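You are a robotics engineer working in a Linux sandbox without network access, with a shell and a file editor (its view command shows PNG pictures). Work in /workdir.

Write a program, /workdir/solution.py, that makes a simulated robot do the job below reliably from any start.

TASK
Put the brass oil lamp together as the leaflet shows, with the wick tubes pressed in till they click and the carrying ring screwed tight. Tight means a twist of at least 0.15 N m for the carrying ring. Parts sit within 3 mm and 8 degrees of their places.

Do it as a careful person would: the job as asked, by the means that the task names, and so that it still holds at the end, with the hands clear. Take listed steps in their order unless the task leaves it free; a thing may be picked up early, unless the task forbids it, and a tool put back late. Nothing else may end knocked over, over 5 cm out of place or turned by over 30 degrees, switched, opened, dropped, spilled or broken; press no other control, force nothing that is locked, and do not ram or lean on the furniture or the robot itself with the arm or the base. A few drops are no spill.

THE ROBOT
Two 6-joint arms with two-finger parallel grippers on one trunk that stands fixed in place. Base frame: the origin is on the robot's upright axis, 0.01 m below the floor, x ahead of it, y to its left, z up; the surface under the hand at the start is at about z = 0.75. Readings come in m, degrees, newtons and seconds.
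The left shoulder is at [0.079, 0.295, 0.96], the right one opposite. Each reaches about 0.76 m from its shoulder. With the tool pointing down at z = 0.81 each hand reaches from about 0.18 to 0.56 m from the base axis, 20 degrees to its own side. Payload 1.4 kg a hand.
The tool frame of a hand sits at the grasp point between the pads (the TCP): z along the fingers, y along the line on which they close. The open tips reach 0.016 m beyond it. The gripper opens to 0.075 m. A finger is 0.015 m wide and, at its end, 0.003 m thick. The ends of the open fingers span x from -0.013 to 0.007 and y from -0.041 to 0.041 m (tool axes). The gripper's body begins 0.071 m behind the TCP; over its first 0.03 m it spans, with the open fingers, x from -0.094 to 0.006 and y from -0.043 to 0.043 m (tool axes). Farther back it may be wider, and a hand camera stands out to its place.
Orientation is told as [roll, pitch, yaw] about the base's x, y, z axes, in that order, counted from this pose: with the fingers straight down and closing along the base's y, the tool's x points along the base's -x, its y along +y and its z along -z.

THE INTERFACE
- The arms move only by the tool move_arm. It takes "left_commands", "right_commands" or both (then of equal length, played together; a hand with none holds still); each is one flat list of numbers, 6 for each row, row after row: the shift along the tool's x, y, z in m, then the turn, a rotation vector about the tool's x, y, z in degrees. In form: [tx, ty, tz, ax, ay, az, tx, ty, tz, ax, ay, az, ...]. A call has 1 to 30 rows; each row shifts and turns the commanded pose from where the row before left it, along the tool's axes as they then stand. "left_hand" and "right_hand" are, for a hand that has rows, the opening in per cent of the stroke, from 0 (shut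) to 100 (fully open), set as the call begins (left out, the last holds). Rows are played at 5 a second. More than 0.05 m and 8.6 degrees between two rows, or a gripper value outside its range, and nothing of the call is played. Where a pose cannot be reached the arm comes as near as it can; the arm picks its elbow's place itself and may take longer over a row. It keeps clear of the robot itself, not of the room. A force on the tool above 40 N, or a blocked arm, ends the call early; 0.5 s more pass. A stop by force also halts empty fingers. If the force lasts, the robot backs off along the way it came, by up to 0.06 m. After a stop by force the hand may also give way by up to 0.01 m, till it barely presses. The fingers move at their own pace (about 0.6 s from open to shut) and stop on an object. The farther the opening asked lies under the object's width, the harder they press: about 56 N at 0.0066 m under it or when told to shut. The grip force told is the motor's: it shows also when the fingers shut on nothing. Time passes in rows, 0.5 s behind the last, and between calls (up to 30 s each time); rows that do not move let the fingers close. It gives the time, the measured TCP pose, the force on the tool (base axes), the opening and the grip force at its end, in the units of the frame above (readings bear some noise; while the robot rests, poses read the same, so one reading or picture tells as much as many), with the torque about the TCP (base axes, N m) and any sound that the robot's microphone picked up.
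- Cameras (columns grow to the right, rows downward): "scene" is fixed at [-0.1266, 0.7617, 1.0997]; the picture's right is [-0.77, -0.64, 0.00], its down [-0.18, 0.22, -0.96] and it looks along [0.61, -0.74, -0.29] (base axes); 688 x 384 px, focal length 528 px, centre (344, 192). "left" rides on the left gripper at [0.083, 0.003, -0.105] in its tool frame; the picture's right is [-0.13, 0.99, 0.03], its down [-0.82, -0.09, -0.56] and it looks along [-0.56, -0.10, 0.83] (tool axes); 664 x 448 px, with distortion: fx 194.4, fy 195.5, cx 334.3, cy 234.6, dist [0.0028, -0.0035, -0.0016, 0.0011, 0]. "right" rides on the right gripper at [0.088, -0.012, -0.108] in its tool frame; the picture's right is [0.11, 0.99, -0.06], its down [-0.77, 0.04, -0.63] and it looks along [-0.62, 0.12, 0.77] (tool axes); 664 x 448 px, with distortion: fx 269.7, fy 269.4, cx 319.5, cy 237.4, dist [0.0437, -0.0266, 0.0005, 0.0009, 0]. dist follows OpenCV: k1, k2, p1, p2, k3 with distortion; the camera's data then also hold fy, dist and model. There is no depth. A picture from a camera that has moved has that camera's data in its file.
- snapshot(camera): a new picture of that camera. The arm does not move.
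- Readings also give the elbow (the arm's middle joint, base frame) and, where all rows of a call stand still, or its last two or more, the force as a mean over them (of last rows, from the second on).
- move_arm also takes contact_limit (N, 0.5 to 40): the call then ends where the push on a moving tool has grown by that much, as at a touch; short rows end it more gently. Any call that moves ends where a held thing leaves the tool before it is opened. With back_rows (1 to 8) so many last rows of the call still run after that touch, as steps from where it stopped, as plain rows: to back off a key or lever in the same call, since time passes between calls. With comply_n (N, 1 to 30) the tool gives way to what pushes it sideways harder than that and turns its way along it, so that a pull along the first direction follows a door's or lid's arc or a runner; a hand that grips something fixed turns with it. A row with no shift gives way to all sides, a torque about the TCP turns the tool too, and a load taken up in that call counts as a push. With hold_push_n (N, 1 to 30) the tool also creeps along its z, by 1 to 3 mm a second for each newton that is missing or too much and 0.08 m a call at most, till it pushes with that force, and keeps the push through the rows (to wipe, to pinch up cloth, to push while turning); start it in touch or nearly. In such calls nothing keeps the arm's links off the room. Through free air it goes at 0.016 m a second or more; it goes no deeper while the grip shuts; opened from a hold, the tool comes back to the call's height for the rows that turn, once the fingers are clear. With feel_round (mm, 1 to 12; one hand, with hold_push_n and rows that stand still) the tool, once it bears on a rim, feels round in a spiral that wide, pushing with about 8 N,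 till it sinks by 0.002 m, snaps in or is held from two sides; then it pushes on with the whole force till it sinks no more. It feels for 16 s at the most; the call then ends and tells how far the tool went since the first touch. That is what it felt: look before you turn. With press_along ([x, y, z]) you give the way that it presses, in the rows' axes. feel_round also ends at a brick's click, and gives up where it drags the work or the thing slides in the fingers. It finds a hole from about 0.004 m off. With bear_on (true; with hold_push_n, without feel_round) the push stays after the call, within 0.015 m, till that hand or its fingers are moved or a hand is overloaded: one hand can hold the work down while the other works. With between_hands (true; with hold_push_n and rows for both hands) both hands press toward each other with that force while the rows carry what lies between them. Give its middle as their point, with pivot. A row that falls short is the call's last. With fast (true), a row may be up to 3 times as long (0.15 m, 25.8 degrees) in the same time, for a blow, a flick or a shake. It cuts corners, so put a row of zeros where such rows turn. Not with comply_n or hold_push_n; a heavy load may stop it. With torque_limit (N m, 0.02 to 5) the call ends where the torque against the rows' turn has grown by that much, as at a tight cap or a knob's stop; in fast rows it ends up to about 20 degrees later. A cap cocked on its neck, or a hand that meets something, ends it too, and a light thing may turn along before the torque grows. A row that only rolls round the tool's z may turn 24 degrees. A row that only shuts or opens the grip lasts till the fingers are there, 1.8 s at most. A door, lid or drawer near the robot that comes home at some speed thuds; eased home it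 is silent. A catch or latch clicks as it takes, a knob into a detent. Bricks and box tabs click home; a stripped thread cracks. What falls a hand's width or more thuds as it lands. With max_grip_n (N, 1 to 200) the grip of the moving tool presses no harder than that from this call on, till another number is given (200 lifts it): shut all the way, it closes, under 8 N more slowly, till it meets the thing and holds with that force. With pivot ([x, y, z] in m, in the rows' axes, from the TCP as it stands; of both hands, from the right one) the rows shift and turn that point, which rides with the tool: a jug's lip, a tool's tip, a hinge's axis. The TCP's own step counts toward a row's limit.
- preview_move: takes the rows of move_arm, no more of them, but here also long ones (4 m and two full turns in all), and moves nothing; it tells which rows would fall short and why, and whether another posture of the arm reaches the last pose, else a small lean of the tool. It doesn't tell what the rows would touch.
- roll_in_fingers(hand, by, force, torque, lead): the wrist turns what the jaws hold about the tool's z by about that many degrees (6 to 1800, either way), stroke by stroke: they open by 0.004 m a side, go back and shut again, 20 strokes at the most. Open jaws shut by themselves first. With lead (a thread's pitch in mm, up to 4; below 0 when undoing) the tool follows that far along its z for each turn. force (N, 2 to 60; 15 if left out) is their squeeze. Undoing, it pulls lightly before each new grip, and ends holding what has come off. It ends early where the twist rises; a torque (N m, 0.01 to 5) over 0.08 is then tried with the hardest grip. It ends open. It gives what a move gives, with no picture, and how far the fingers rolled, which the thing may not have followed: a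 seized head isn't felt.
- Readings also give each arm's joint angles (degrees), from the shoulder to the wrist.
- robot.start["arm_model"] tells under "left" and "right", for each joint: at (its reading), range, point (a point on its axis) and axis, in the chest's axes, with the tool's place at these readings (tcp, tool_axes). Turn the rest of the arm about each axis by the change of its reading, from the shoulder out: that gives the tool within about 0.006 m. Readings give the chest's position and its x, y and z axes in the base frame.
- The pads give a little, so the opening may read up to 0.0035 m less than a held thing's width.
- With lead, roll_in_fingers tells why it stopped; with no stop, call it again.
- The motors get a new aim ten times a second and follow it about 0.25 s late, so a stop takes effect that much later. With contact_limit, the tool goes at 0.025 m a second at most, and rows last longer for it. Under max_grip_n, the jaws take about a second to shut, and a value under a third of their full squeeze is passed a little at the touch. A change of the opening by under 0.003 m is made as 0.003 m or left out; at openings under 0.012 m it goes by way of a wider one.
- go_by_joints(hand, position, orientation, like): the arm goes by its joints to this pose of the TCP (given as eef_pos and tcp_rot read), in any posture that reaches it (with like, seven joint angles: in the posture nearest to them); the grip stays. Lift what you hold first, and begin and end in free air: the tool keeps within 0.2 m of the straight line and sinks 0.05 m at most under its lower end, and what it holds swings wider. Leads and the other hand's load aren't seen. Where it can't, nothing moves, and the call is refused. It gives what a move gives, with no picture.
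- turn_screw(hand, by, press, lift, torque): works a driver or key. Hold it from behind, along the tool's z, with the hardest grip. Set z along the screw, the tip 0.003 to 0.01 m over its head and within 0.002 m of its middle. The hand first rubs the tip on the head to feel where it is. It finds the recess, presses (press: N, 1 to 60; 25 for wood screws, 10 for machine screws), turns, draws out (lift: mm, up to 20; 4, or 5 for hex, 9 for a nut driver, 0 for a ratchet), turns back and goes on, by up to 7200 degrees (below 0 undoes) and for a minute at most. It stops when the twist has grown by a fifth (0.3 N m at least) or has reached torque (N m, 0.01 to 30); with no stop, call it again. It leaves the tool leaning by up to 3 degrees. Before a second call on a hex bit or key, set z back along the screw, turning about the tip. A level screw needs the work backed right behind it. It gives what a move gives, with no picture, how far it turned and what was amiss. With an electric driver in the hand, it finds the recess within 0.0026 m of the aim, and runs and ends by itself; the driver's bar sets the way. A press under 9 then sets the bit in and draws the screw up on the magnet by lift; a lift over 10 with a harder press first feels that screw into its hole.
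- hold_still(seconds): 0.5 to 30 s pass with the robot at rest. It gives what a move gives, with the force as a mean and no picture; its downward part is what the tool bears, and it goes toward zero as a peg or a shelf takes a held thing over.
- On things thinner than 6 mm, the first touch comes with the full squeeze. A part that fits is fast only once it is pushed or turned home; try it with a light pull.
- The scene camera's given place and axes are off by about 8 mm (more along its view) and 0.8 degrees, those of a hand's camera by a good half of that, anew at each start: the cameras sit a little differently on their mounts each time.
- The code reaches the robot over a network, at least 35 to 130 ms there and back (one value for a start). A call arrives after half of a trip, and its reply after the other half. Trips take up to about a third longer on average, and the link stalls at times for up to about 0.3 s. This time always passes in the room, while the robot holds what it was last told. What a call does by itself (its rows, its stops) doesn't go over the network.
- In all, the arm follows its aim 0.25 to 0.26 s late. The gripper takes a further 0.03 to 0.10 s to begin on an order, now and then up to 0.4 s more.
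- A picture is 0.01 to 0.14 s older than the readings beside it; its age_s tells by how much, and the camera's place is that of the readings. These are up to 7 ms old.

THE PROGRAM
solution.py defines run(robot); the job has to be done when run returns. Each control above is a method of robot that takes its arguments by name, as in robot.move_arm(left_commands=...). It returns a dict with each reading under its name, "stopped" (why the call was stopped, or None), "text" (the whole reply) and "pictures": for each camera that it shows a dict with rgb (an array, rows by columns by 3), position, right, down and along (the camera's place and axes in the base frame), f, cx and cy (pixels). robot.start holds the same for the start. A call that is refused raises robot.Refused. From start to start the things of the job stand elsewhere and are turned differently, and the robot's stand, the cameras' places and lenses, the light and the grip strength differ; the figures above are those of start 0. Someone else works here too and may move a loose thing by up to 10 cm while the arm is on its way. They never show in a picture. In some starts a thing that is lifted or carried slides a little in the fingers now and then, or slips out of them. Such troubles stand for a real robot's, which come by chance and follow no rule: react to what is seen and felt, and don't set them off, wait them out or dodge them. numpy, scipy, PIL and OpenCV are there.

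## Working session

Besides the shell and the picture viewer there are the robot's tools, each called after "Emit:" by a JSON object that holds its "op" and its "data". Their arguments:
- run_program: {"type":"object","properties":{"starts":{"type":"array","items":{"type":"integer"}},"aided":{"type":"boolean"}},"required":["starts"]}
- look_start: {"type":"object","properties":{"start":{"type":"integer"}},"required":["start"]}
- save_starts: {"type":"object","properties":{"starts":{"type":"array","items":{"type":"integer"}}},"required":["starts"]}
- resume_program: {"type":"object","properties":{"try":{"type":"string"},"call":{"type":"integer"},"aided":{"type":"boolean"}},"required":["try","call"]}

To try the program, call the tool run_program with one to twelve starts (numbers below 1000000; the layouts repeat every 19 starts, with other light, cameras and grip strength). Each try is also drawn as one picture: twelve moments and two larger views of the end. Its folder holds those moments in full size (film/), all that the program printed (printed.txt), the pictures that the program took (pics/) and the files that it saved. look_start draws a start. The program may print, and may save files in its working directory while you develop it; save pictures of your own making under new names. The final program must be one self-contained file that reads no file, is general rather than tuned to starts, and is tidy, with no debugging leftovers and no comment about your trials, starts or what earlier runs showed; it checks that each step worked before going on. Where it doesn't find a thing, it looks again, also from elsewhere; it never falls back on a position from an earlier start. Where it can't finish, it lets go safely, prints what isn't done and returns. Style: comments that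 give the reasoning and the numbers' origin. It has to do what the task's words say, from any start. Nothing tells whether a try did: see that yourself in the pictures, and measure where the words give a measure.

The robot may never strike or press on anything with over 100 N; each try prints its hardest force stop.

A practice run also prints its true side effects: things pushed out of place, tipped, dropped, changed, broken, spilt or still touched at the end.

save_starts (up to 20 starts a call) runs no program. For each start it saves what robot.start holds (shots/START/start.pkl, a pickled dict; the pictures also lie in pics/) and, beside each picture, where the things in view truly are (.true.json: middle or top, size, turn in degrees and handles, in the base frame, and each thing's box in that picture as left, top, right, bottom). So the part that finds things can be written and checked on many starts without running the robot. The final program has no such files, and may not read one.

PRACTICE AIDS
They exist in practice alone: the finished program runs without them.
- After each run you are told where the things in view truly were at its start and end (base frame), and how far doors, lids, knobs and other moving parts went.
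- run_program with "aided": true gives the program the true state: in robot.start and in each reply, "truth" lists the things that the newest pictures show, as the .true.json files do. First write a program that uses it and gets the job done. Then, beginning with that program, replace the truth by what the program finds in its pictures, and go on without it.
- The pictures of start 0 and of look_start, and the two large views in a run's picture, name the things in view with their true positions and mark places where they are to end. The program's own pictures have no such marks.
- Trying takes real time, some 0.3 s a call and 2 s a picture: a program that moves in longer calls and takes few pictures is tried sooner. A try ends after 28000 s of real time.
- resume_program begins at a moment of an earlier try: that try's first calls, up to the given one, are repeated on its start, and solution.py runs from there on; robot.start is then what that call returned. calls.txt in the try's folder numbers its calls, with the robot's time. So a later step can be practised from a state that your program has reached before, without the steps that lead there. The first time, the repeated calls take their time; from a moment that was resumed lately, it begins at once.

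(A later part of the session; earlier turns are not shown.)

```bash
cd /workdir && grep -n "SETBACK\|RETRY\|checkpoint\|CK" runs/039_start12/log.txt | head -60 | cut -c1-200; sed -n 1,5p runs/039_start12/log.txt
```

```text
1:68 106s checkpoint cal rss 198 139 cpu 6 23:42
52:157 271s checkpoint stock rss 474 115 cpu 27 23:44
74:236 432s checkpoint 01 rss 474 116 cpu 58 23:46
77:242 444s SETBACK the tube is no longer where it was 
78:242 444s checkpoint setback1 rss 474 121 cpu 59 23:46
86:294 528s SETBACK the baluster is no longer where it was 
87:294 528s checkpoint setback2 rss 474 125 cpu 64 23:47
110:367 635s checkpoint 02 rss 474 117 cpu 72 23:49
132:418 711s checkpoint 03 rss 474 117 cpu 87 23:50
149:467 782s checkpoint 04 rss 474 117 cpu 90 23:51
165:505 845s checkpoint 05 rss 474 117 cpu 101 23:52
199:573 934s SETBACK the tube is not in its seat 
200:573 934s checkpoint setback3 rss 474 125 cpu 110 23:54
310:1111 1723s RETRY the tube does not go in
325:1165 1794s checkpoint 06 rss 474 117 cpu 152 00:08
408:1552 2361s RETRY the tube does not go in
447:1659 2492s RETRY the tube does not go in
486:1770 2625s RETRY the tube does not go in
487:1772 2628s SETBACK the tube is not put in 
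488:1772 2628s checkpoint setback4 rss 474 117 cpu 194 00:28
588:2368 3514s RETRY the tube does not go in
627:2479 3649s RETRY the tube does not go in
664:2590 3789s SETBACK the tube is not in its seat 
665:2590 3789s checkpoint setback5 rss 474 125 cpu 256 00:49
771:3219 4742s RETRY the tube does not go in
779:3252 4809s RETRY no place to watch from
796:3294 4878s RETRY no place to watch from
797:3296 4881s SETBACK the tube is not put in 
798:3296 4881s checkpoint setback6 rss 474 117 cpu 311 01:06
862:3805 5698s RETRY no place to watch from
869:3834 5753s RETRY no place to watch from
872:3855 5797s RETRY no place to watch from
873:3857 5800s SETBACK the tube is not put in 
874:3857 5800s checkpoint setback7 rss 474 117 cpu 356 01:18
961:4430 6684s RETRY the lamp is not where it was
964:4453 6734s RETRY no place to watch from
982:4514 6818s RETRY the lamp is not where it was
983:4516 6821s SETBACK the tube is not put in 
984:4516 6821s checkpoint setback8 rss 474 123 cpu 407 01:33
989:4547 6879s SETBACK the tube is no longer where it was 
990:4547 6879s checkpoint setback9 rss 474 122 cpu 409 01:34
1067:5028 7669s checkpoint 07 rss 474 118 cpu 455 01:44
1146:5350 8142s RETRY the tube does not go in
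1185:5461 8272s RETRY the tube does not go in
1224:5571 8398s RETRY the tube does not go in
1225:5573 8402s SETBACK the tube is not put in 
1226:5573 8402s checkpoint setback10 rss 474 118 cpu 496 02:00
1328:6083 9157s RETRY the lamp is not where it was
1333:6110 9204s RETRY the lamp is not where it was
1337:6137 9249s RETRY the lamp is not where it was
1338:6139 9252s SETBACK the tube is not put in 
1339:6139 9252s checkpoint setback11 rss 474 123 cpu 543 02:14
1409:6609 9974s RETRY a straight move is out of the left arm's reach
1424:6661 10042s checkpoint 08 rss 474 118 cpu 580 02:26
1455:6866 10373s SETBACK no tube is to be found 
1456:6866 10373s checkpoint setback12 rss 474 118 cpu 595 02:30
1504:7267 11008s SETBACK no tube is to be found 
1505:7267 11008s checkpoint setback13 rss 474 118 cpu 625 02:38
1554:7683 11681s SETBACK no tube is to be found 
1555:7683 11681s checkpoint setback14 rss 474 118 cpu 657 02:48
68 106s checkpoint cal rss 198 139 cpu 6 23:42
68 106s     guesses [0.526 0.039 0.849] f0 0.65
68 106s found foot [0.528 0.039 0.849] 0.65 z 1.3
68 106s     guesses [0.561 0.254 0.751] d1 0.82
68 106s found dish [0.559 0.256 0.755] 0.82 z 0.1
```

View /workdir/runs/039_start12/film.png

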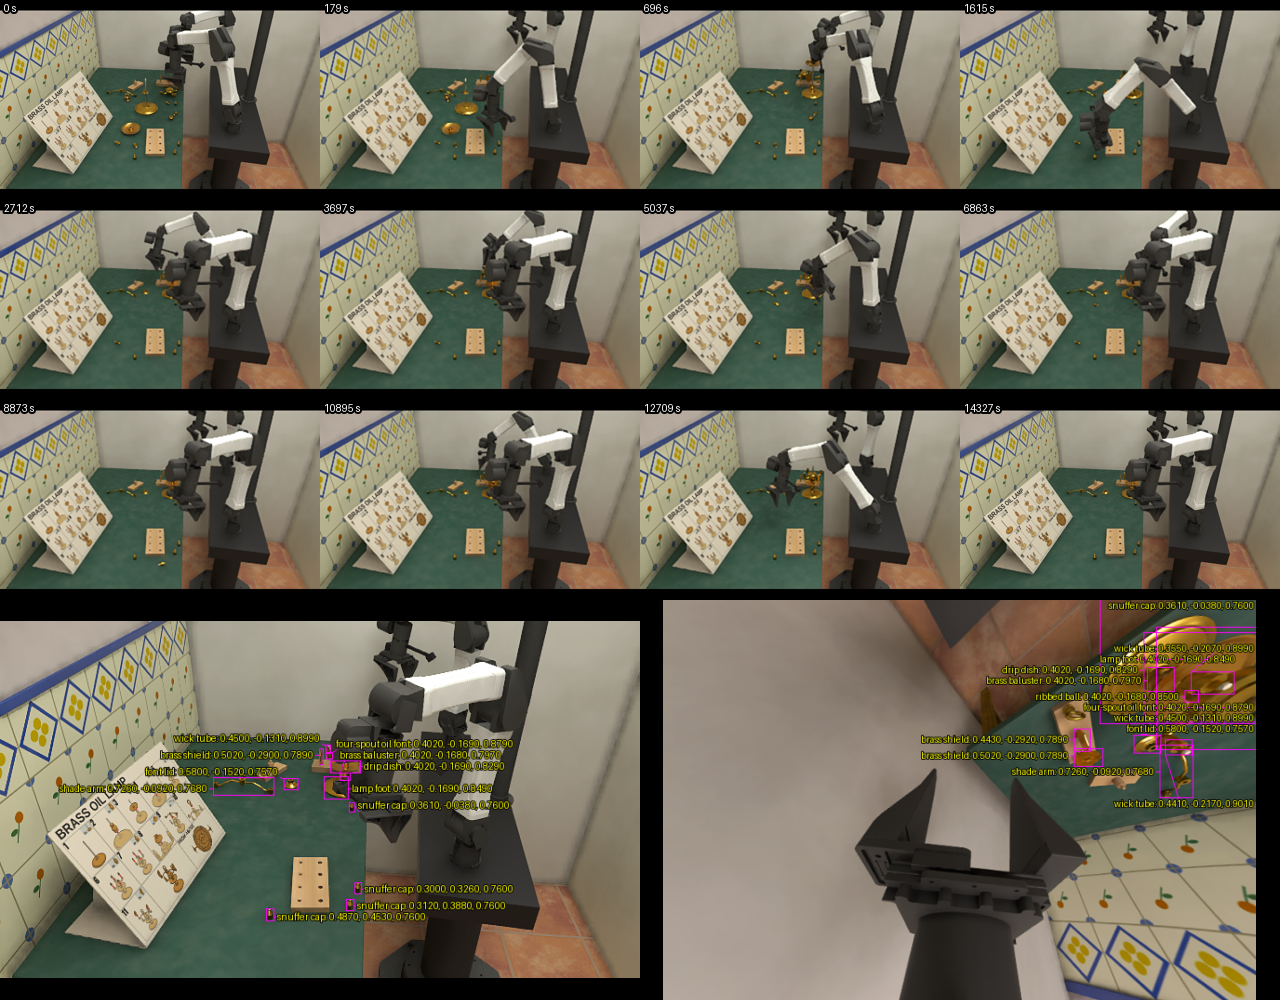

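```bash
cd /workdir && sed -n 165,215p runs/039_start12/log.txt | cut -c1-220; echo ...; sed -n 255,325p runs/039_start12/log.txt | cut -c1-200 | grep -v guesses
```

```text
505 845s checkpoint 05 rss 474 117 cpu 101 23:52
505 845s plan tube [0.594 0.371 0.752] 90 ('left', 6.57, (0, 0, 15.5), 104, array([ 0.457, -0.194,  0.879]), 0)
505 845s plan tube [0.347 0.067 0.752] 90 ('left', 0.73, (0, 0, 15.5), 78, array([ 0.457, -0.194,  0.879]), 0)
505 845s plan tube [0.503 0.374 0.752] 90 ('left', 0.83, (0, 0, 15.5), 74, array([ 0.457, -0.194,  0.879]), 0)
505 845s plan tube [ 0.399 -0.411  0.752] 90 ('right', 0.92, (0, 0, 15.5), 78, array([ 0.457, -0.194,  0.879]), 0)
513 862s refit tube [0.3 0.4 0.2] [0.4  0.44]
513 862s plan tube [0.348 0.067 0.753] 90 ('left', 0.73, (0, 0, 15.5), 78, array([ 0.457, -0.194,  0.879]), 0)
516 869s refit tube [-0.  -0.2 -0.1] [0.42 0.43 0.38]
518 872s   arrived [-0.   0.4 -0.9] [  2.4   0.7 -39.6]
520 874s   closed 0.0156 [-0.1  0.3 -1.  -6.4 10.1  7.6]
523 884s mass 0.02636947077605593
528 888s measure [  0.3   1.   -0.1 -10.8   7.2  -0.4] lamp [0.1 0.3 1.1 0.2] [0.25 0.56] [0.5  0.61]
531 890s   sought in hand 0.26 0.13 [ -3.  -6. -12.  22.  26.  24.]
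531 890s measure [ 0.1 -0.1  0.3  5.6 -6.4 -0.3] lamp [ 0.1  0.5  0.1 -1.4] [0.16 0.42] [0.43 0.61]
537 897s trimmed [ -0.6  -1.1   4.6 -28.  -24.  -31.7]
538 899s entered [ -1.5  -1.3  -0.2 -23.9 -18.5 -34. ] [-0.6  1.4  2.3]
540 899s measure [-0.4 -0.1 -0.1 12.8 -6.4  0.1] lamp [ 1.   0.6 -0.3 -6. ] [0.21 0.35] [0.44 0.6 ]
540 899s missed [ -2.7  -1.6  -0.1 -11.  -24.6 -28. ] [-0.6  1.4  2.3]
543 901s   sought in hand 0.28 0.11 [ -0.  -6. -15. -71.  79.  32.]
543 901s measure [ -0.4  -0.4  -0.7   6.4 -13.9   0.1] lamp [-0.4 -0.2  0.5  0.9] [0.18 0.31] [0.41 0.6 ]
545 904s trimmed [  0.4  -0.5   1.8   8.8 -21.3   4.9]
546 906s entered [ -0.9  -0.7  -3.6  13.6 -15.    1.9] [-1.6  1.   2.6]
548 906s   sought in hand 0.27 0.24 [ -1.   1. -16. 268. -60. -67.]
548 906s measure [ 0.7  0.3  1.4 -8.  10.2 -0.2] lamp [-0.4 -0.2 -0.8 -3.6] [0.17 0.34] [0.39 0.59]
548 906s missed [ 0.3 -0.1 -1.4  5.6 -4.8  5.3] [-1.6  1.   2.6]
551 908s   sought in hand 0.27 0.08 [  1.   3. -11. 547.  51. -34.]
551 908s measure [-0.2 -0.  -0.9  8.5 -5.6 -0.4] lamp [-0.  -0.2  0.8  3.8] [0.18 0.36] [0.43 0.6 ]
554 912s trimmed [-0.3 -0.6  2.3  7.5 -9.8  0.9]
555 914s entered [-1.1  0.1 -6.8 18.1  2.1  2. ] [-1.5  0.9  1. ]
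557 914s   sought in hand 0.29 0.27 [ -1.   6. -13. 608.  54.  -9.]
557 914s measure [ 0.3  0.3  0.7 -0.8 -0.   0.1] lamp [-0.3 -0.1 -0.3  1. ] [0.17 0.36] [0.4  0.56]
558 916s lowered 0.0 [-1.1 -0.1  2.2  1.4 -7.2 -1.1] [ 1.  -0.7  1.6] 0.0156
562 918s    seated tube 0.08 0.68 [0.5 0.2 0.6 0. ]
573 934s    seated tube 0.07 0.66 [-0.1  0.8 -0.2  0. ]
573 934s SETBACK the tube is not in its seat 
573 934s checkpoint setback3 rss 474 125 cpu 110 23:54
587 954s    yaw font 7.0 73.1
587 954s hunt ['tube'] [ 0.457  -0.1937]
602 982s    densest 0.12
602 982s hunt ['tube'] [ 0.55 -0.24]
617 1006s    densest 0.07
617 1006s hunt ['tube'] [ 0.3  -0.24]
632 1028s    densest 0.18
632 1028s hunt ['tube'] [0.55 0.  ]
649 1052s    densest 0.0
649 1052s hunt ['tube'] [0.3 0. ]
664 1075s    densest 0.06
664 1075s hunt ['tube'] [ 0.55 -0.48]
681 1101s    densest 0.06
681 1101s hunt ['tube'] [ 0.3  -0.48]
696 1123s    densest 0.01
...
1004 1597s plan tube [0.503 0.374 0.752] 90 ('left', 0.76, (0, 0, 15.5), 74, array([ 0.46 , -0.187,  0.88 ]), 0)
1004 1597s plan tube [ 0.399 -0.411  0.752] 90 ('right', 0.94, (0, 0, 15.5), 74, array([ 0.46 , -0.187,  0.88 ]), 0)
1010 1609s refit tube [-0.2  0.1  0.2] [0.5  0.41]
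1010 1609s plan tube [0.502 0.374 0.752] 90 ('left', 0.77, (0, 0, 15.5), 74, array([ 0.46 , -0.187,  0.88 ]), 0)
1013 1615s refit tube [ 0.  -0.  -0.1] [0.53 0.38 0.36]
1016 1619s   arrived [0.2 0.3 0.6] [  1.8   0.  -41. ]
1018 1621s   closed 0.0156 [  0.1   0.6   0.7 -21.2  -2.9   3.8]
1022 1632s mass 0.03047308179548952
1027 1636s measure [ 0.2  0.7  0.3  2.5 -6.6 -1.5] lamp [ -0.8  -1.1   0.  -55.8] [0.29 0.47] [0.52 0.57]
1030 1638s measure [-0.3  0.2  0.3 13.3 -2.3 -0.5] lamp [ -0.   -0.   -0.4 -16.8] [0.25 0.37] [0.43 0.34]
1036 1646s trimmed [  0.5  -2.8  15.6 -13.3 -28.6   8.6]
1037 1647s entered [  0.4  -3.4  14.3 -17.4 -30.3   3.7] [-2.3  2.5  2.4]
1039 1647s measure [ 0.7  0.3  0.4 -3.6 11.4  3.7] lamp [ -0.6  -0.2  -0.1 -32.8] [0.21 0.44] [0.4  0.34]
1039 1647s missed [  2.4  -1.   14.8 -21.2 -18.6  40.3] [-2.3  2.5  2.4]
1042 1650s measure [ 0.  -0.  -0.5  7.8 -5.4  1.1] lamp [ -0.   -0.1   0.1 -28.8] [0.2  0.43] [0.43 0.35]
1048 1658s trimmed [  1.6  -3.1  15.7 -17.1 -33.5  31.6]
1049 1660s entered [  1.2  -4.4  14.5 -20.3 -34.9  29.4] [-2.   2.2  2.6]
1051 1660s   sought in hand 0.26 0.12 [ -3.   2. -15. 247. 156. 185.]
1051 1660s measure [ 0.5  0.5  0.3 -5.3 13.   3.1] lamp [ -0.   -0.1   0.  -21.3] [0.11 0.44] [0.36 0.34]
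1051 1660s missed [  2.3  -2.6  14.8 -25.6 -21.5  54. ] [-2.   2.2  2.6]
1054 1662s   sought in hand 0.27 0.1 [ -3.   1. -12. 268.  64.  64.]
1054 1662s measure [ -0.1   0.2   0.1   0.1 -11.2   1.1] lamp [ -0.4  -0.2   0.2 -13.3] [0.17 0.31] [0.4  0.37]
1060 1672s trimmed [  1.8  -4.7  15.6 -28.3 -44.4   8.1]
1061 1673s entered [  2.1  -5.4  14.8 -35.5 -47.4   2.9] [-2.5  2.8  2.4]
1063 1673s   sought in hand 0.26 0.09 [ -3.  -6. -10. -17. 132. -16.]
1063 1673s measure [ 0.4  0.2 -0.1 -3.9  3.4  4.4] lamp [  0.3   0.2  -0.3 -22.9] [0.17 0.32] [0.39 0.32]
1063 1673s missed [  2.8  -4.1  14.9 -39.7 -43.7  30.4] [-2.5  2.8  2.4]
1066 1675s   sought in hand 0.26 0.08 [ -5.   4. -10. 409. 112.  96.]
1066 1675s measure [ -0.1  -0.   -0.2   0.3 -14.6   2. ] lamp [ -0.1  -0.1   0.2 -23.3] [0.19 0.27] [0.41 0.34]
1072 1685s trimmed [  2.1  -5.1  15.7 -31.4 -42.2   8.3]
1073 1686s entered [  1.4  -5.6  14.7 -31.5 -40.7   6.8] [-1.4  0.9  1.1]
1075 1686s   sought in hand 0.21 0.07 [ -4.   4. -13. 467.  89.  41.]
1075 1686s measure [  0.4   0.1   0.8 -13.6   0.5   6. ] lamp [ -1.   -0.8   0.4 -28.2] [0.18 0.18] [0.35 0.34]
1075 1686s missed [  3.7  -3.3  15.1 -45.6 -39.6  41.2] [-1.4  0.9  1.1]
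1078 1689s   sought in hand 0.18 0.06 [ -5.   7. -11. 619.  69.  81.]
1078 1689s measure [ 0.1 -0.1  0.1 -2.7 -6.4  2.5] lamp [ -0.    0.4   0.  -14. ] [0.14 0.21] [0.36 0.37]
1084 1698s trimmed [  3.1  -6.   15.7 -15.7 -16.4   3.7]
1085 1700s entered [  2.1  -7.3  14.6 -19.1 -17.2  -1.8] [-0.9  1.8  1.8]
1087 1700s   sought in hand 0.24 0.12 [ -6.   7. -11. 524.  94. 138.]
1087 1700s measure [ -0.5  -0.2  -0.9   8.6 -13.5  -4.9] lamp [ 0.5 -0.2  0.7 -3. ] [0.18 0.33] [0.44 0.32]
1087 1700s missed [  1.2  -7.1  13.  -10.7 -30.7  -3.8] [-0.9  1.8  1.8]
1090 1702s   sought in hand 0.25 0.08 [ -6.   6. -11. 313. 135. 128.]
1090 1702s measure [ -0.4  -0.6  -1.   16.7 -14.7  -1.6] lamp [  0.7   0.5  -0.2 -15.8] [0.18 0.28] [0.42 0.31]
1096 1710s trimmed [  1.6  -4.9  12.4   6.9 -42.9  28. ]
1097 1712s entered [  1.2  -5.7  12.7   2.7 -44.1  24.8] [-1.3  1.3  1.5]
1099 1712s   sought in hand 0.21 0.07 [ -4.   6. -15. 458.   3.  -0.]
1099 1712s measure [  0.9   0.6   1.  -23.1   9.8  10.3] lamp [-0.1 -0.2  0.2 10.2] [0.15 0.33] [0.41 0.31]
1099 1712s missed [  1.8  -5.4  13.6 -19.8 -34.2  25.3] [-1.3  1.3  1.5]
1102 1714s   sought in hand 0.24 0.09 [ -6.   5. -11. 494.  78. 108.]
1102 1714s measure [ -0.6  -0.4  -0.2   8.9 -12.4  -5.6] lamp [ 0.1  0.3 -0.  19.8] [0.18 0.32] [0.43 0.32]
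1108 1721s trimmed [  1.4  -5.   12.6  10.6 -23.5  -8. ]
1109 1723s entered [  1.1  -6.   12.7   6.1 -25.6 -11.4] [-2.5  2.5  1.7]
1111 1723s   sought in hand 0.25 0.05 [ -4.   7. -12. 444.  83.  35.]
1111 1723s measure [ 0.5  0.1  0.6 -4.8  8.9  4.8] lamp [ 0.3  0.  -0.2  1.2] [0.14 0.33] [0.39 0.3 ]
1111 1723s missed [  1.3  -6.   13.5   1.3 -16.7  -7.7] [-2.5  2.5  1.7]
1111 1723s RETRY the tube does not go in
1130 1755s    yaw font -12.0 46.4
1135 1768s mass 0.027385061074988223
1140 1772s measure [-0.  -0.9 -1.   5.1 21.8 -0.7] lamp [-0.6  0.4  0.1  0.8] [0.47 0.49] [0.65 0.58]
1143 1774s measure [-0.2 -0.1  0.1 -7.5  6.8  0.2] lamp [-0.2 -0.1 -0.2 -3.7] [0.47 0.41] [0.64 0.57]
1146 1778s trimmed [  0.2   0.2   3.1 -14.2  17.7 -22.6]
1147 1780s entered [  0.5  -0.5  -0.6 -14.3  17.5 -22.8] [-2.4  2.5  1.8]
1149 1780s measure [-1.4 -0.8 -0.2  0.4 -4.  -0.4] lamp [  1.7   0.8  -0.4 -11.1] [0.43 0.27] [0.56 0.53]
1149 1780s missed [ -3.   -1.6  -0.4 -13.8  13.6 -12.1] [-2.4  2.5  1.8]
1152 1781s measure [-0.5 -0.6 -0.6 -8.4 -0.8  0.4] lamp [-1.  -0.1  0.4  0.8] [0.49 0.33] [0.63 0.59]
1157 1788s trimmed [  0.1  -0.1   3.4 -11.6  -0.9  -1.7]
1158 1789s entered [-0.7  0.8 -5.6  0.3 10.  -1.8] [-0.9  1.5  0.4]
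1160 1789s measure [-0.3 -0.3  0.8  2.7  1.   0.3] lamp [-0.5 -0.3 -0.1 -6.9] [0.41 0.36] [0.63 0.58]
1161 1791s lowered 0.0 [ 0.3  0.9  2.   1.  -0.   3.6] [ 0.5 -0.3  1.4] 0.0154
1165 1794s    seated tube 0.59 0.86 [-0.2 -0.1  1.3  0. ]
1165 1794s checkpoint 06 rss 474 117 cpu 152 00:08
```

```bash
cd /workdir && grep -h "seated" runs/039_*/log.txt | awk '{print $4, $5, $6, $5+0.25*$6}' | sort -k1,1 -k4,4n | awk '{c[$1]++; if (c[$1]<=8) print} END {for (k in c) print k, c[k]}'; cat src/50_fitting.py
```

```text
arm 0.28 0.72 0.46
arm 0.33 0.69 0.5025
arm 0.45 0.73 0.6325
arm 0.44 0.84 0.65
arm 0.44 0.89 0.6625
arm 0.46 0.85 0.6725
arm 0.47 0.88 0.69
arm 0.48 0.9 0.705
ball 0.24 0.52 0.37
ball 0.23 0.72 0.41
ball 0.25 0.84 0.46
ball 0.26 0.9 0.485
ball 0.28 0.9 0.505
ball 0.3 0.91 0.5275
ball 0.31 0.89 0.5325
ball 0.31 0.9 0.535
baluster 0.3 0.73 0.4825
baluster 0.33 0.93 0.5625
baluster 0.46 0.73 0.6425
baluster 0.42 0.91 0.6475
baluster 0.45 0.9 0.675
baluster 0.49 0.91 0.7175
baluster 0.5 0.98 0.745
baluster 0.63 0.83 0.8375
cap 0.09 0.19 0.1375
cap 0.14 0.18 0.185
cap 0.31 0.15 0.3475
cap 0.24 0.48 0.36
cap 0.33 0.25 0.3925
cap 0.28 0.56 0.42
cap 0.36 0.26 0.425
cap 0.28 0.61 0.4325
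dish 0.44 0.7 0.615
dish 0.56 0.83 0.7675
dish 0.59 0.88 0.81
dish 0.64 0.78 0.835
dish 0.65 0.81 0.8525
dish 0.66 0.81 0.8625
dish 0.63 0.99 0.8775
dish 0.65 0.93 0.8825
font 0.42 0.83 0.6275
font 0.47 0.78 0.665
font 0.46 0.87 0.6775
font 0.5 0.84 0.71
font 0.5 0.89 0.7225
font 0.57 0.93 0.8025
font 0.59 0.94 0.825
font 0.59 0.95 0.8275
lid 0.24 0.41 0.3425
lid 0.28 0.46 0.395
lid 0.28 0.47 0.3975
lid 0.27 0.59 0.4175
lid 0.33 0.48 0.45
lid 0.34 0.54 0.475
lid 0.33 0.66 0.495
lid 0.34 0.75 0.5275
ring 0.26 0.04 0.27
ring 0.32 0.18 0.365
ring 0.52 0.54 0.655
ring 0.56 0.46 0.675
ring 0.56 0.48 0.68
ring 0.61 0.49 0.7325
ring 0.61 0.52 0.74
ring 0.58 0.68 0.75
shield 0.35 0.55 0.4875
shield 0.37 0.82 0.575
shield 0.38 0.8 0.58
shield 0.4 0.77 0.5925
shield 0.39 0.82 0.595
shield 0.42 0.72 0.6
shield 0.41 0.77 0.6025
shield 0.41 0.86 0.625
tube 0.02 0.15 0.0575
tube 0.08 0.03 0.0875
tube 0.03 0.27 0.0975
tube 0.16 0.04 0.17
tube 0.07 0.66 0.235
tube 0.08 0.68 0.25
tube 0.19 0.91 0.4175
tube 0.39 0.47 0.5075
dish 10
cap 181
baluster 10
ball 10
lid 9
font 10
ring 10
arm 10
shield 36
tube 49
# ---------------------------------------------------------------- fitting
# A thing's pose is the one at which its shape's edges fall on edges in the pictures.

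class Outline:
    """The edges of a thing that a view should show, and the picture's edges near them."""

    STEP = 0.5   # pixels between the samples across an edge
    TONES = np.array([[1 / 3, 1 / 3, 1 / 3], [1, 0, -1], [1, -1, 0]])   # hue counts more than gleam

    def __init__(self, view, thing, solids, reach, focus=None):
        shape, T = thing.shape, thing.T
        eye = apply(inv(T), view.place)
        distance = norm(view.place - (thing.middle if focus is None else focus))
        edges = shape.edges(eye, max(2 * distance / view.focal[0], shape.radius / 40 * (focus is None)))
        near = slice(None) if focus is None else norm(apply(T, edges[0]) - focus, axis=1) < 0.06
        points, along, outward, rim = (values[near] for values in edges)
        probes = points + 0.1 * MM * outward
        hit = shape.first_hit(eye, probes)
        seen = (hit > 1 - 0.5 * MM / distance) & view.inside(view.project(apply(T, points)), 4)
        for solid, U in solids + view.hands:
            if U is not T and seen.any():
                local = inv(U) @ T
                seen[seen] = solid.first_hit(apply(local, eye), apply(local, probes[seen])) > 1 - 1.5 * MM / distance
        self.view, self.points, self.outer = view, apply(T, points[seen]), (np.isinf(hit) & rim)[seen]
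        self.pixels = view.project(self.points)
        slope = np.stack([view.project(self.points + 1e-5 * axis) - self.pixels for axis in np.eye(3)], -1) / 1e-5
        tangent = np.einsum("nia,na->ni", slope, along[seen] @ T[:3, :3].T)
        self.normal = unit(tangent[:, ::-1] * (1, -1))
        across = cross(along[seen], points[seen] - eye)
        across *= np.sign((across * outward[seen]).sum(1))[:, None]
        self.by_shift = np.einsum("ni,nia->na", self.normal, slope)
        flip = np.where((self.by_shift * (across @ T[:3, :3].T)).sum(1) < 0, -1, 1)[:, None]
        self.normal, self.by_shift = self.normal * flip, self.by_shift * flip
        self.find_edges(reach)

    def find_edges(self, reach):
        """Each peak of the change in colour is a candidate: the likelier, the stronger it is
        and, on the outer outline, the more it looks like the end of brass."""
        steps = np.arange(-np.ceil(reach) - 3, np.ceil(reach) + 3.1, self.STEP)
        spots = self.pixels[:, None] + self.normal[:, None] * steps[:, None]
        aside = self.normal[:, None, ::-1] * (0.7, -0.7)
        colour = (sample(self.view.colour, spots + aside) + sample(self.view.colour, spots - aside)) / 2
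        tones, brass = colour[..., :3] @ self.TONES.T, colour[..., 3] / 255
        change = norm(tones[:, 4:-2] - tones[:, 2:-4], axis=2)
        before, here, after = change[:, :-2], change[:, 1:-1], change[:, 2:]
        peak = (here > before) & (here >= after)
        drop = np.clip(brass[:, :-8] - brass[:, 8:], 0, 1)
        strength = peak * here ** 2 / (here ** 2 + 9 ** 2)
        merit = strength * np.where(self.outer[:, None], 0.25 + 0.75 * drop, 0.3)
        offsets = steps[4:-4] + self.STEP * peak * (before - after) / (2 * (before + after - 2 * here) - 1e-9)
        best = np.argsort(-merit, 1)[:, :6]
        self.offsets, self.merit = np.take_along_axis(offsets, best, 1), np.take_along_axis(merit, best, 1)
        # Shapes are true to about 0.3 mm.
        width = np.hypot(0.7, 0.3 * MM * norm(self.by_shift, axis=1, keepdims=True))
        near = np.exp(-0.5 * (offsets / width) ** 2)
        support, contrast = (merit * near).max(1), (strength * near).max(1)
        self.support, self.contrast, self.detail = support[self.outer], contrast[self.outer], contrast[~self.outer]


def freedom(shift=0.0, lift=0.0, tilt=0.0, yaw=0.0, size=0.0):
    """Columns by which a thing may typically be off: three shifts, three turns, and its size."""
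    return np.diag([shift, shift, lift, tilt, tilt, yaw, size])


def fit(views, groups, others=(), start=0.004, focus=None):
    """Moves groups of things to where the views show them.

    A group is a list of things that move as one, and its freedom. start is how far off edges
    may be at first.
    Each view may itself be a little off, which cancels between things that it shows together.
    Returns for each group its outlines, and the covariance of its middle's step."""
    solids = lambda: [(t.body, t.T) for t in dict.fromkeys([*others, *(t for things, _ in groups for t in things)])]
    first = np.cumsum([2 * len(views)] + [play.shape[1] for _, play in groups])
    state, middles = np.zeros(first[-1]), [things[0].middle if focus is None else focus for things, _ in groups]
    ranges = np.array([norm(view.place - middles[0]) for view in views])
    zoom = np.array([view.focal[0] for view in views]) / ranges
    wobble = zoom * np.hypot(0.5 * MM, 0.002 * ranges)
    for share in (1, 0.5, 0.2, 0):
        outlines, rows = [[] for _ in groups], []
        for (g, (things, play)), (v, view) in itertools.product(enumerate(groups), enumerate(views)):
            slack = 0.6 * max(1, start * zoom[v] / 0.6) ** share
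            view = view.panned(state[2 * v:2 * v + 2] * wobble[v])
            for thing in things:
                outline = Outline(view, thing, solids(), 2 * slack, focus)
                A = np.zeros((len(outline.points), len(state)))
                A[:, 2 * v:2 * v + 2] = outline.normal * wobble[v]
                lever, pull = outline.points - middles[g], outline.by_shift
                A[:, first[g]:first[g + 1]] = np.c_[pull, cross(lever, pull), (lever * pull).sum(1)] @ play
                outlines[g].append(outline)
                rows.append((A, outline.offsets, outline.merit, np.full((len(A), 1), slack)))
        A, offsets, merit, slack = (np.vstack(column) for column in zip(*rows))
        change = np.zeros(len(state))
        for tighter in (1, 0.85, 0.7, 0.6, 0.5, 0.5):
            width = np.maximum(0.6, slack * tighter)
            miss = offsets - (A @ change)[:, None]
            weight = merit * np.exp(-0.5 * (miss / width) ** 2)
            # Neighbouring samples share their faults, so each counts for a quarter.
            weight /= (0.15 + weight.sum(1, keepdims=True)) * 4 * width ** 2
            hessian = A.T * weight.sum(1) @ A + np.eye(len(state))
            change += np.linalg.solve(hessian, A.T @ (weight * miss).sum(1) - state - change)
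        state += change
        for g, (things, play) in enumerate(groups):
            step = play @ change[first[g]:first[g + 1]]
            for thing in things:
                T = turned(thing.T, step[3:6], middles[g])
                thing.T = shifted(T, step[:3] + step[6] * (T[:3, 3] - middles[g]))
                thing.scale = round(thing.scale + step[6], 3)
            middles[g] = middles[g] + step[:3]
    doubt = np.linalg.inv(hessian)
    return [(found, play @ doubt[a:b, a:b] @ play.T)
            for found, (_, play), a, b in zip(outlines, groups, first, first[1:])]
```

```bash
cd /workdir && cat src/55_search.py; cat dev/rect.py; cat dev/t_seat.py; ls runs/039_start12 | grep "d_05[67]"
```

```text
# ----------------------------------------------------------------- finding

# Large parts are looked for first, since a small part's shape would fit into their brass too.
PARTS = ["foot", "dish", "font", "arm", "shield", "shield", "baluster", "lid", "ring", "ball"] + ["cap", "tube"] * 4
SMALL = ["ball", "cap", "tube"]                # these can be told apart from near by only
PERCHED = ("shield", "ring", "cap", "tube")   # these may be on a holder or in the dish
FOLD = {"font": 4, "arm": 2, "ring": 2, "shield": 2}   # the other parts are round
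# The tilts from upright (degrees, about its x axis) at which a part can rest.
RESTS = {"foot": [0], "baluster": (0, 88, 102, 180), "ball": (0, 90), "tube": (90, 0), "cap": (0, 90),
         "lid": (0, 135, 180), "dish": (0, 172), "font": (0, 180), "arm": (0, 85), "ring": (0, 95), "shield": (0, 94)}


class Evidence:
    """For each small cell of a box, whether the views show brass there that no known thing
    accounts for (up to 1), or show that there is none (down to -1)."""

    CELL = 0.0025

    def __init__(self, views, low, high, allowed):
        self.views, self.low = views, np.asarray(low)
        self.size = 4 * np.int32(np.ceil((high - self.low) / (4 * self.CELL)))
        self.brass = [np.dstack([v.colour[..., 3], np.uint8(~v.own_hand(2))]) for v in views]
        coarse = grid(*[np.arange(0, n, 4) for n in self.size])
        coarse = coarse[allowed(self.place(coarse + 1.5))]
        grown = [np.dstack([cv2.dilate(b[..., 0], np.ones((2 * int(0.007 * self.zoom(v)) + 1,) * 2)), b[..., 1]])
                 for v, b in zip(views, self.brass)]
        coarse = coarse[self.absence(self.place(coarse + 1.5), grown) < 0.3]
        batches = np.array_split(np.int32(coarse[:, None] + grid(*[range(4)] * 3)).reshape(-1, 3), 8)
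        self.cells = np.vstack([cells[self.absence(self.place(cells), self.brass) < 0.6] for cells in batches])
        self.value = 1 - 2 * self.absence(self.place(self.cells), self.brass) / 0.6

    def place(self, cells):
        return self.low + (cells + 0.5) * self.CELL

    def zoom(self, view):
        nearest = np.clip(view.place, self.low, self.low + self.size * self.CELL)
        return view.focal[0] / max(0.12, norm(view.place - nearest))

    def absence(self, points, images):
        """The share of the views that show no brass at each point; nearer ones count more."""
        self.pixels = [np.float32(view.project(points)) for view in self.views]
        weights, brass = np.zeros((2, len(self.views), len(points)), np.float32)
        for k, (view, image, pixels) in enumerate(zip(self.views, images, self.pixels)):
            brass[k], free = sample(image, pixels).T
            weights[k] = free * view.inside(pixels) / (0.02 + ((points - view.place) ** 2).sum(1))
        self.shares = weights / (weights.sum(0) + 1e-9) * brass / 255
        return np.where((weights > 0).sum(0) >= 2, 1 - self.shares.sum(0), 1)

    def explain(self, things):
        """Leaves out the brass that these things account for."""
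        left = sum(share * (1 - sample(np.uint8(view.shadow([(t.shape, t.T) for t in things], 1)), pixels))
                   for view, pixels, share in zip(self.views, self.pixels, self.shares))
        self.fresh = np.minimum(self.value, 4 * left - 0.8)
        self.field = np.full(self.size, -1, np.float32)
        self.field[tuple(self.cells.T)] = self.fresh

    def candidates(self, kind, scale, tilt, floor, perched):
        """Resting poses in which a part is filled by it and not surrounded by it: pairs of merit and thing."""
        shape, found = shape_of(kind, scale), []
        core, halo = Thing(kind, np.eye(4), scale).core, picked(shape.layer(6 * MM), 80)
        key = core[np.argmin(norm(core - core.mean(0), axis=1))]
        seeds = self.cells[self.fresh > -0.2]
        fold = FOLD.get(kind, np.inf) if tilt % 180 == 0 else 1
        for T in spin(Z, compass(int(2 * np.pi * shape.radius / 0.007 / fold) + 1) / fold) @ spin(X, rad(tilt)):
            inner, outer = (np.int32(np.round(apply(T, points - key) / self.CELL)) for points in (core, halo))
            lowest = self.place(seeds)[:, 2] + apply(T, shape.corners - key)[:, 2].min() - floor
            places = seeds[(lowest > -0.007) & (lowest < (0.03 if perched else 0.007))]
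            for step, kept in ((16, 4000), (4, 1000)):
                places = places[np.argsort(-self.cover(self.field, places[:, None] + inner[::step]))[:kept]]
            merit = self.cover(self.field, places[:, None] + inner) - 0.5 * self.cover(self.field, places[:, None] + outer)
            for _ in range(4 if len(places) else 0):
                best = places[np.argmax(merit)]
                found.append((merit.max(), Thing(kind, shifted(T, self.place(best) - apply(T, key)), scale)))
                merit[norm(places - best, axis=1) * self.CELL < shape.radius] = -9
        return found

    def tumbled(self, kind, scale, place):
        """Guesses for a part near a place that leans on something, by a random search that narrows down."""
        shape = shape_of(kind, scale)
        points = np.vstack([picked(Thing(kind, np.eye(4), scale).core, 80), picked(shape.layer(6 * MM), 40)]) - shape.middle
        T = pose(place + 0.25 * shape.radius * np.random.randn(800, 3), Rotation.random(800).as_matrix())
        for blur, kept in ((3, 300), (2, 100), (1, 40), (0.5, 40)):
            field, best = ndimage.gaussian_filter(self.field, blur), np.full(len(T), -9.0)
            for share in np.geomspace(1, 0.2, 16):
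                trial = nudged(T, np.random.randn(len(T), 6) * np.repeat([1, 2 / shape.radius], 3) * share * blur * self.CELL)
                cells = np.int32((apply(trial, points) - self.low) / self.CELL)
                merit = self.cover(field, cells[:, :80]) - 0.5 * (blur <= 1) * self.cover(field, cells[:, 80:])
                T[merit > best], best = trial[merit > best], np.maximum(best, merit)
            T = T[np.argsort(-best)[:kept]]
        return [Thing(kind, U @ pose(-shape.middle), scale) for U in T]

    def densest(self, allowed):
        """Where most of the brass that is left lies together; None if there is hardly any."""
        places = self.place(self.cells)
        mass = ndimage.uniform_filter(np.maximum(self.field + 0.6, 0), 5)[tuple(self.cells.T)] * allowed(places)
        log('   densest', round(float(mass.max(initial=0)), 2))
        return places[mass.argmax()] if mass.max(initial=0) > 0.2 else None

    def cover(self, field, cells):
        return field.ravel()[np.ravel_multi_index(np.moveaxis(cells, -1, 0), self.size, mode="clip")].mean(-1)


def best_views(views, point, count):
    """The views that show a point largest."""
    def zoom(view):
        free = all(np.isinf(solid.first_hit(apply(inv(T), view.place), apply(inv(T), [point])))
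                   for solid, T in view.hands)
        return free * view.inside(view.project(point), 8) * view.focal[0] / norm(view.place - point)
    return sorted(views, key=zoom)[-count:]


def likeness(outlines):
    """How well outlines lie on edges of brass: about 0.7 if they are right, 0.1 by chance.
    Inner edges add to it as far as they are met better than by chance (0.3)."""
    support = np.concatenate([outline.support for outline in outlines])
    detail = np.concatenate([outline.detail for outline in outlines])
    return support.sum() / (len(support) + 5) + 0.3 * (detail - 0.3).sum() / (len(detail) + 15)


def distinctness(outlines):
    """The like for edges of any colour, as of steel, or of brass before brass."""
    contrast = np.concatenate([outline.contrast for outline in outlines])
    return contrast.sum() / (len(contrast) + 5)


def brassiness(view, points):
    """How far a view shows brass (up to 1) or bare table (down to -1) at each set of points."""
    pixels = view.project(points)
    signs = (np.float32(view.colour[..., 3]) - view.bare) / 255 * ~view.own_hand(4)
    return np.mean(view.inside(pixels) * sample(signs, pixels), -1)


def presence(views, part, parts):
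    """The share of brass in those pixels where this part alone would show it; 0.6 if there are none."""
    brass, area = 0.6 * 20, 20
    for view in views:
        own = ndimage.binary_erosion(view.shadow([(part.shape, part.T)]))
        own &= ~view.shadow([(p.shape, p.T) for p in parts if p is not part], 2) & ~view.own_hand(3)
        brass, area = brass + view.colour[own, 3].sum() / 255, area + own.sum()
    return brass / area


def whiteness(views, point):
    """How clearly (0 to 1) a point shows as a wick does: twice as bright as the table, and not yellow."""
    colours = np.array([sample(v.rgb, v.project([point]))[0] / v.arm.table_colour for v in views])
    _, g, b = np.log(colours + 0.05).T
    return np.mean(np.sort(np.clip(np.minimum(b - 0.15, 0.3 - g + b) / 0.2, 0, 1))[len(views) // 3:])


def rated(guesses, views, others, tilt):
    """Fits the guesses, which may tilt by about so much. Returns pairs of merit and guess, the best first."""
    pairs = []
    for guess in guesses:
        play = freedom(0.003, 0.003, tilt, 0.2, 0.03 * (guess.kind == "foot"))
        merit = likeness(fit(views, [([guess], play)], others, 0.005)[0][0]) - 0.35 * tilt   # freedom flatters a fit
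        if guess.kind == "tube":
            merit += 0.2 * whiteness(views, guess.at(0, 0, 30.5)) - 0.05
        if not any(norm(guess.middle - other.middle) < 0.011 for other in others):
            pairs.append((merit, guess))
    return sorted(pairs, key=lambda pair: -pair[0])


def distinct(guesses):
    """Leaves out the guesses that are turned almost like an earlier one."""
    kept = []
    for guess in guesses:
        twins = (guess.T @ spin(Z, compass(FOLD.get(guess.kind, 36))))[:, :3, :3]
        if all(norm(twins - other.T[:3, :3], axis=(1, 2)).min() * guess.shape.radius > 0.014 for other in kept):
            kept.append(guess)
    return kept


def find_part(views, evidence, kinds, known, scale, floor, fallen, least):
    """The best match for one of these kinds in the brass that is left; None if none is good.
    The kinds in fallen may lie in any way at all."""
    evidence.explain(known)
    rests = [(kind, tilt) for kind in kinds for tilt in RESTS[kind][:None if kind in (*fallen, "cap") else 1]]
    ranked = sorted([(merit, guess, (kind, tilt)) for kind, tilt in rests
                     for merit, guess in evidence.candidates(kind, scale, tilt, floor, kind in (*fallen, *PERCHED))],
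                    key=lambda entry: -entry[0])
    best, found = least, None
    for _ in range(4):
        if not ranked or best > least + 0.2:
            break
        place, radius = ranked[0][1].middle, min(ranked[0][1].shape.radius, 0.03)
        here = [entry for entry in ranked if norm(entry[1].middle - place) < radius]
        ranked = [entry for entry in ranked if norm(entry[1].middle - place) >= radius]
        resting = [guess for rest in rests for guess in distinct([g for _, g, r in here if r == rest][:30])[:3]]
        resting += [Thing("tube", turned(g.T, np.pi * Z, g.at(0, 0, 14.5)), scale) for g in resting if g.kind == "tube"][:1]
        nearest = best_views(views, place, 6)
        pairs = rated(resting, nearest, known, 0.01)
        leaning = [copy.copy(guess) for _, guess in pairs if guess.kind in fallen][:3]
        for kind in set(kinds) & set(fallen):
            leaning += distinct(evidence.tumbled(kind, scale, place))[:4]
        pairs += rated(leaning, nearest, known, 0.2)
        log('    guesses', place.round(3), ' '.join('%s%d%s %.2f' % (g.kind[0], deg(np.arccos(g.T[2, 2] * .99999)), '~' * (g in leaning), m) for m, g in sorted(pairs, key=lambda p: -p[0])[:8]))
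        best, found = max([(best, found)] + pairs, key=lambda pair: pair[0])
    if found:   #dev
        found.score = best   #dev
    return found


def dish_floor(dish, points):
    """The height of the dish's inside under points in its frame."""
    return np.interp(norm(points[..., :2], axis=-1) / MM / dish.scale, *DISH_FLOOR) * MM * dish.scale


def blotches(view, dish):
    """What a view shows that a round, empty dish would not, in four layers: darkness against the
    dish to both sides, the two parts of the slope of edges, and where these can be told at all."""
    inside = view.shadow([(dish.shape, dish.T)], 1)
    free = ~(view.shadow([(Solid(dish.shape.lumps[1:]), dish.T)], 1) | view.own_hand(3))
    spots = apply(inv(dish.T), view.at_height(np.argwhere(inside)[:, ::-1], dish.at(0, 0, 14)[2]))
    rays = spots - apply(inv(dish.T), view.place)
    for _ in range(8):
        floor = dish_floor(dish, unit(spots * (1, 1, 0)) * np.clip(norm(spots[:, :2], axis=1), 0.015, 0.045)[:, None])
        spots += 0.5 * rays * ((floor - spots[:, 2]) / rays[:, 2])[:, None]
    tones = cv2.GaussianBlur(np.float32(view.rgb), (0, 0), 0.8)
    turns = spin(Z, np.outer(np.linspace(-1, 1, 25), np.minimum(0.024 / norm(spots[:, :2], axis=1), 1.1)))
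    around = sample(free * np.log(tones[..., 1] + 4), view.project((dish.T @ turns @ pose(spots))[..., :3, 3]))
    dark = view.colour[..., 3] / 255
    dark[inside] = np.clip((np.minimum(around[1:12], around[13:24]).max(0) - around[12] - 0.02) / 0.15, 0, 1)
    dark = cv2.morphologyEx(dark * free, cv2.MORPH_CLOSE, np.ones((5, 5)))   # over a cap's gleam
    slope = np.stack([cv2.Sobel(tones, -1, dx, 1 - dx, scale=1 / 8) for dx in (1, 0)], -1)
    slope = np.take_along_axis(slope, norm(slope, axis=3).argmax(2)[..., None, None], 2)[:, :, 0]
    layers = np.dstack([dark, slope / np.hypot(norm(slope, axis=2, keepdims=True), 3), free])
    return np.float32(layers * free[..., None])


def search_dish(views, dish, kind, others):
    """Tries every way for a part to rest in the dish; returns the best merit with its thing."""
    shape, maps, found = shape_of(kind, dish.scale), [blotches(view, dish) for view in views], []
    spots = grid(*[np.arange(-48, 48.1, 1.5)] * 2, [0]) * MM
    spots = spots[np.abs(norm(spots, axis=1) - 0.031) < 0.017]
    for toward, tilt in [(0, 0), *grid(compass(8), [0.25]), *grid(compass(24), rad([57, 72, 87]))]:
        T = spin(Z, toward) @ spin(X, tilt) @ pose(-shape.middle)
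        points = spots[:, None] + apply(T, thinned(shape.surface, 0.004))
        poses = dish.T @ shifted(T, spots + np.outer((dish_floor(dish, points) - points[..., 2]).max(1), Z))
        for other in others:
            poses = poses[norm(apply(poses, shape.middle) - other.middle, axis=1) > 0.021]
        core = apply(poses, picked(shape.layer(-1.5 * MM), 30))
        cover = sum(sample(layers, view.project(core)).mean(1) for view, layers in zip(views, maps))
        cover = cover[:, 0] / (cover[:, 3] + 0.5)
        poses, cover = poses[np.argsort(cover)[-150:]], np.sort(cover)[-150:]
        edge = 0
        for view, layers in zip(views, maps):
            eye = apply(inv(dish.T @ T), view.place)
            points, along, outward, rim = shape.edges(eye, 0.002)
            rim &= np.isinf(shape.first_hit(eye, points + 0.1 * MM * outward))
            pixels = view.project(apply(poses, points[rim]))
            tangent = unit(view.project(apply(poses, points[rim] + MM * along[rim])) - pixels)
            slope = sample(layers, pixels)[..., 1:3]
            edge += (np.abs((slope[..., ::-1] * (1, -1) * tangent).sum(2)) - np.abs((slope * tangent).sum(2))).mean(1)
        merit = 0.3 * cover + edge / len(views)
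        found.append((merit.max(), Thing(kind, poses[np.argmax(merit)], dish.scale)))
    return max(found, key=lambda pair: pair[0])
from harness import *; from sheet import sheet
def rect(v,O,U,W,ur,wr,res=0.2,step=10,gamma=1.,lines=True,polys=()):
    """picture v on the plane O+u*U+w*W (mm ranges), w upward"""
    u=np.arange(ur[0],ur[1],res); w=np.arange(wr[1],wr[0],-res)
    P=O+u[None,:,None]*U*MM+w[:,None,None]*W*MM
    px=v.project(P).astype(np.float32)
    im=cv2.remap(v.rgb[...,::-1],px[...,0],px[...,1],cv2.INTER_CUBIC)
    im=np.uint8(255*(im/255.)**gamma); o=im.copy()
    for k in range(int(np.ceil(ur[0]/step))*step,int(ur[1])+1,step):
        x=int(round((k-ur[0])/res)); cv2.line(o,(x,0),(x,len(w) if lines else 8),(255,255,0) if k else (0,0,255),1)
    for k in range(int(np.ceil(wr[0]/step))*step,int(wr[1])+1,step):
        y=int(round((wr[1]-k)/res)); cv2.line(o,(0,y),(len(u) if lines else 8,y),(255,255,0) if k else (0,0,255),1)
    im=cv2.addWeighted(im,.65,o,.35,0)
    for k in range(int(np.ceil(ur[0]/step))*step,int(ur[1])+1,step): cv2.putText(im,str(k),(int((k-ur[0])/res)+1,10),0,.33,(255,0,255),1)
    for k in range(int(np.ceil(wr[0]/step))*step,int(wr[1])+1,step): cv2.putText(im,str(k),(0,int((wr[1]-k)/res)-1),0,.33,(255,0,255),1)
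    for p in polys:
        p=np.array(p,float); cv2.polylines(im,[np.int32(np.c_[(p[:,0]-ur[0])/res,(wr[1]-p[:,1])/res]*16)],False,(255,0,255),1,cv2.LINE_AA,4)
    return im
def side(v,p,ur,wr,res,**k):
    d=p-v.place; return rect(v,p,unit(np.cross(d,Z)),Z,ur,wr,res,**k)
def overlay(v,things,size=470,pad=1.25,gamma=.7,centre=None,half=None):
    c=v.project(things[0].middle if centre is None else centre); px=v.project(apply(things[0].T,things[0].shape.corners))
    if centre is None: c=(px.min(0)+px.max(0))/2
    h=half*v.focal[0]/norm(v.place-centre) if half else max(12,min(330,np.ptp(px,axis=0).max()/2*pad)); k=size/2/h
    M=np.array([[-k,0,size/2+k*c[0]],[0,-k,size/2+k*c[1]]])
    im=cv2.warpAffine(v.rgb[...,::-1],M,(size,size),flags=cv2.INTER_CUBIC); im=np.uint8(255*(im/255.)**gamma)
    for t in things:
        o=Outline(v,t,[(x.body,x.T) for x in things],1,centre)
        for p,out in zip(o.pixels@M[:,:2].T+M[:,2],o.outer): cv2.circle(im,tuple(np.int32(p*16)),10,(255,0,255) if out else (255,255,0),-1,cv2.LINE_AA,4)
    return im
def draw(v,things,k=1.4,mask=False):
    im=cv2.resize(v.rgb[...,::-1] if not mask else np.dstack([v.colour[...,0]//2,v.bare//3,v.colour[...,3]]),None,fx=k,fy=k,interpolation=cv2.INTER_CUBIC)
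    for t in things:
        for p in Outline(v,t,[(x.shape,x.T) for x in things],1).pixels: cv2.circle(im,tuple(np.int32(((p+.5)*k-.5)*16)),8,(255,255,0),-1,cv2.LINE_AA,4)
    return im[::-1,::-1]
def show(views,things,size=300,**k):
    pad=max(1.3,.028/things[0].shape.radius)
    sheet([overlay(v,things,size,pad,**k) for v in views],len(views),'show_%04d_%s.png'%(P[0].n if P[0] else 0,things[0].kind))
sol.show=show
def crop(v,p,half,size,mask=False):
    c=v.project(p); h=half*v.focal[0]/norm(v.place-p); k=size/2/h
    M=np.array([[-k,0,size/2+k*c[0]],[0,-k,size/2+k*c[1]]])
    im=np.dstack([0*v.bare,v.bare//2,v.colour[...,3]]) if mask else np.uint8(255*(v.rgb[...,::-1]/255)**.7)
    return cv2.warpAffine(im,M,(size,size),flags=cv2.INTER_CUBIC)
from rect import *
import collections
D=collections.defaultdict(list)
def st(views,part,parts):
    twin=copy.copy(part); o=fit(views,[([twin],freedom(.001,.001,.01,.01))],[p for p in parts if p is not part],.002)[0][0]
    return presence(views,part,parts),distinctness(o),likeness(o)
for run in sys.argv[1:]:
    prev=None
    for f in sorted(glob.glob(f'/workdir/runs/{run}/d_*_[ci][fn]_*.pkl')):
        views,lamp,parts=lload(f); tag=run[1:]+':'+os.path.basename(f)[2:6]
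        if '_cf_' in f:
            D[lamp[-1].kind,'cf'].append((*st(views,lamp[-1],parts),tag))
            if prev: D[lamp[-1].kind,'neg'].append((*st(prev[0],lamp[-1],prev[1]),tag))
        else:
            for p in lamp[1:]: D[p.kind,'in'].append((*st(views,p,parts),tag))
        prev=views,parts
for k in sorted(D):
    a=np.array([d[:3] for d in D[k]]); s=-1 if k[1]=='neg' else 1
    print(k,len(a),*[np.sort(a[:,i])[::s][[0,min(1,len(a)-1),min(4,len(a)-1),len(a)//2]].round(2) for i in range(3)],sorted(D[k])[::s][0][3])
d_0562_cf_tube.pkl
```

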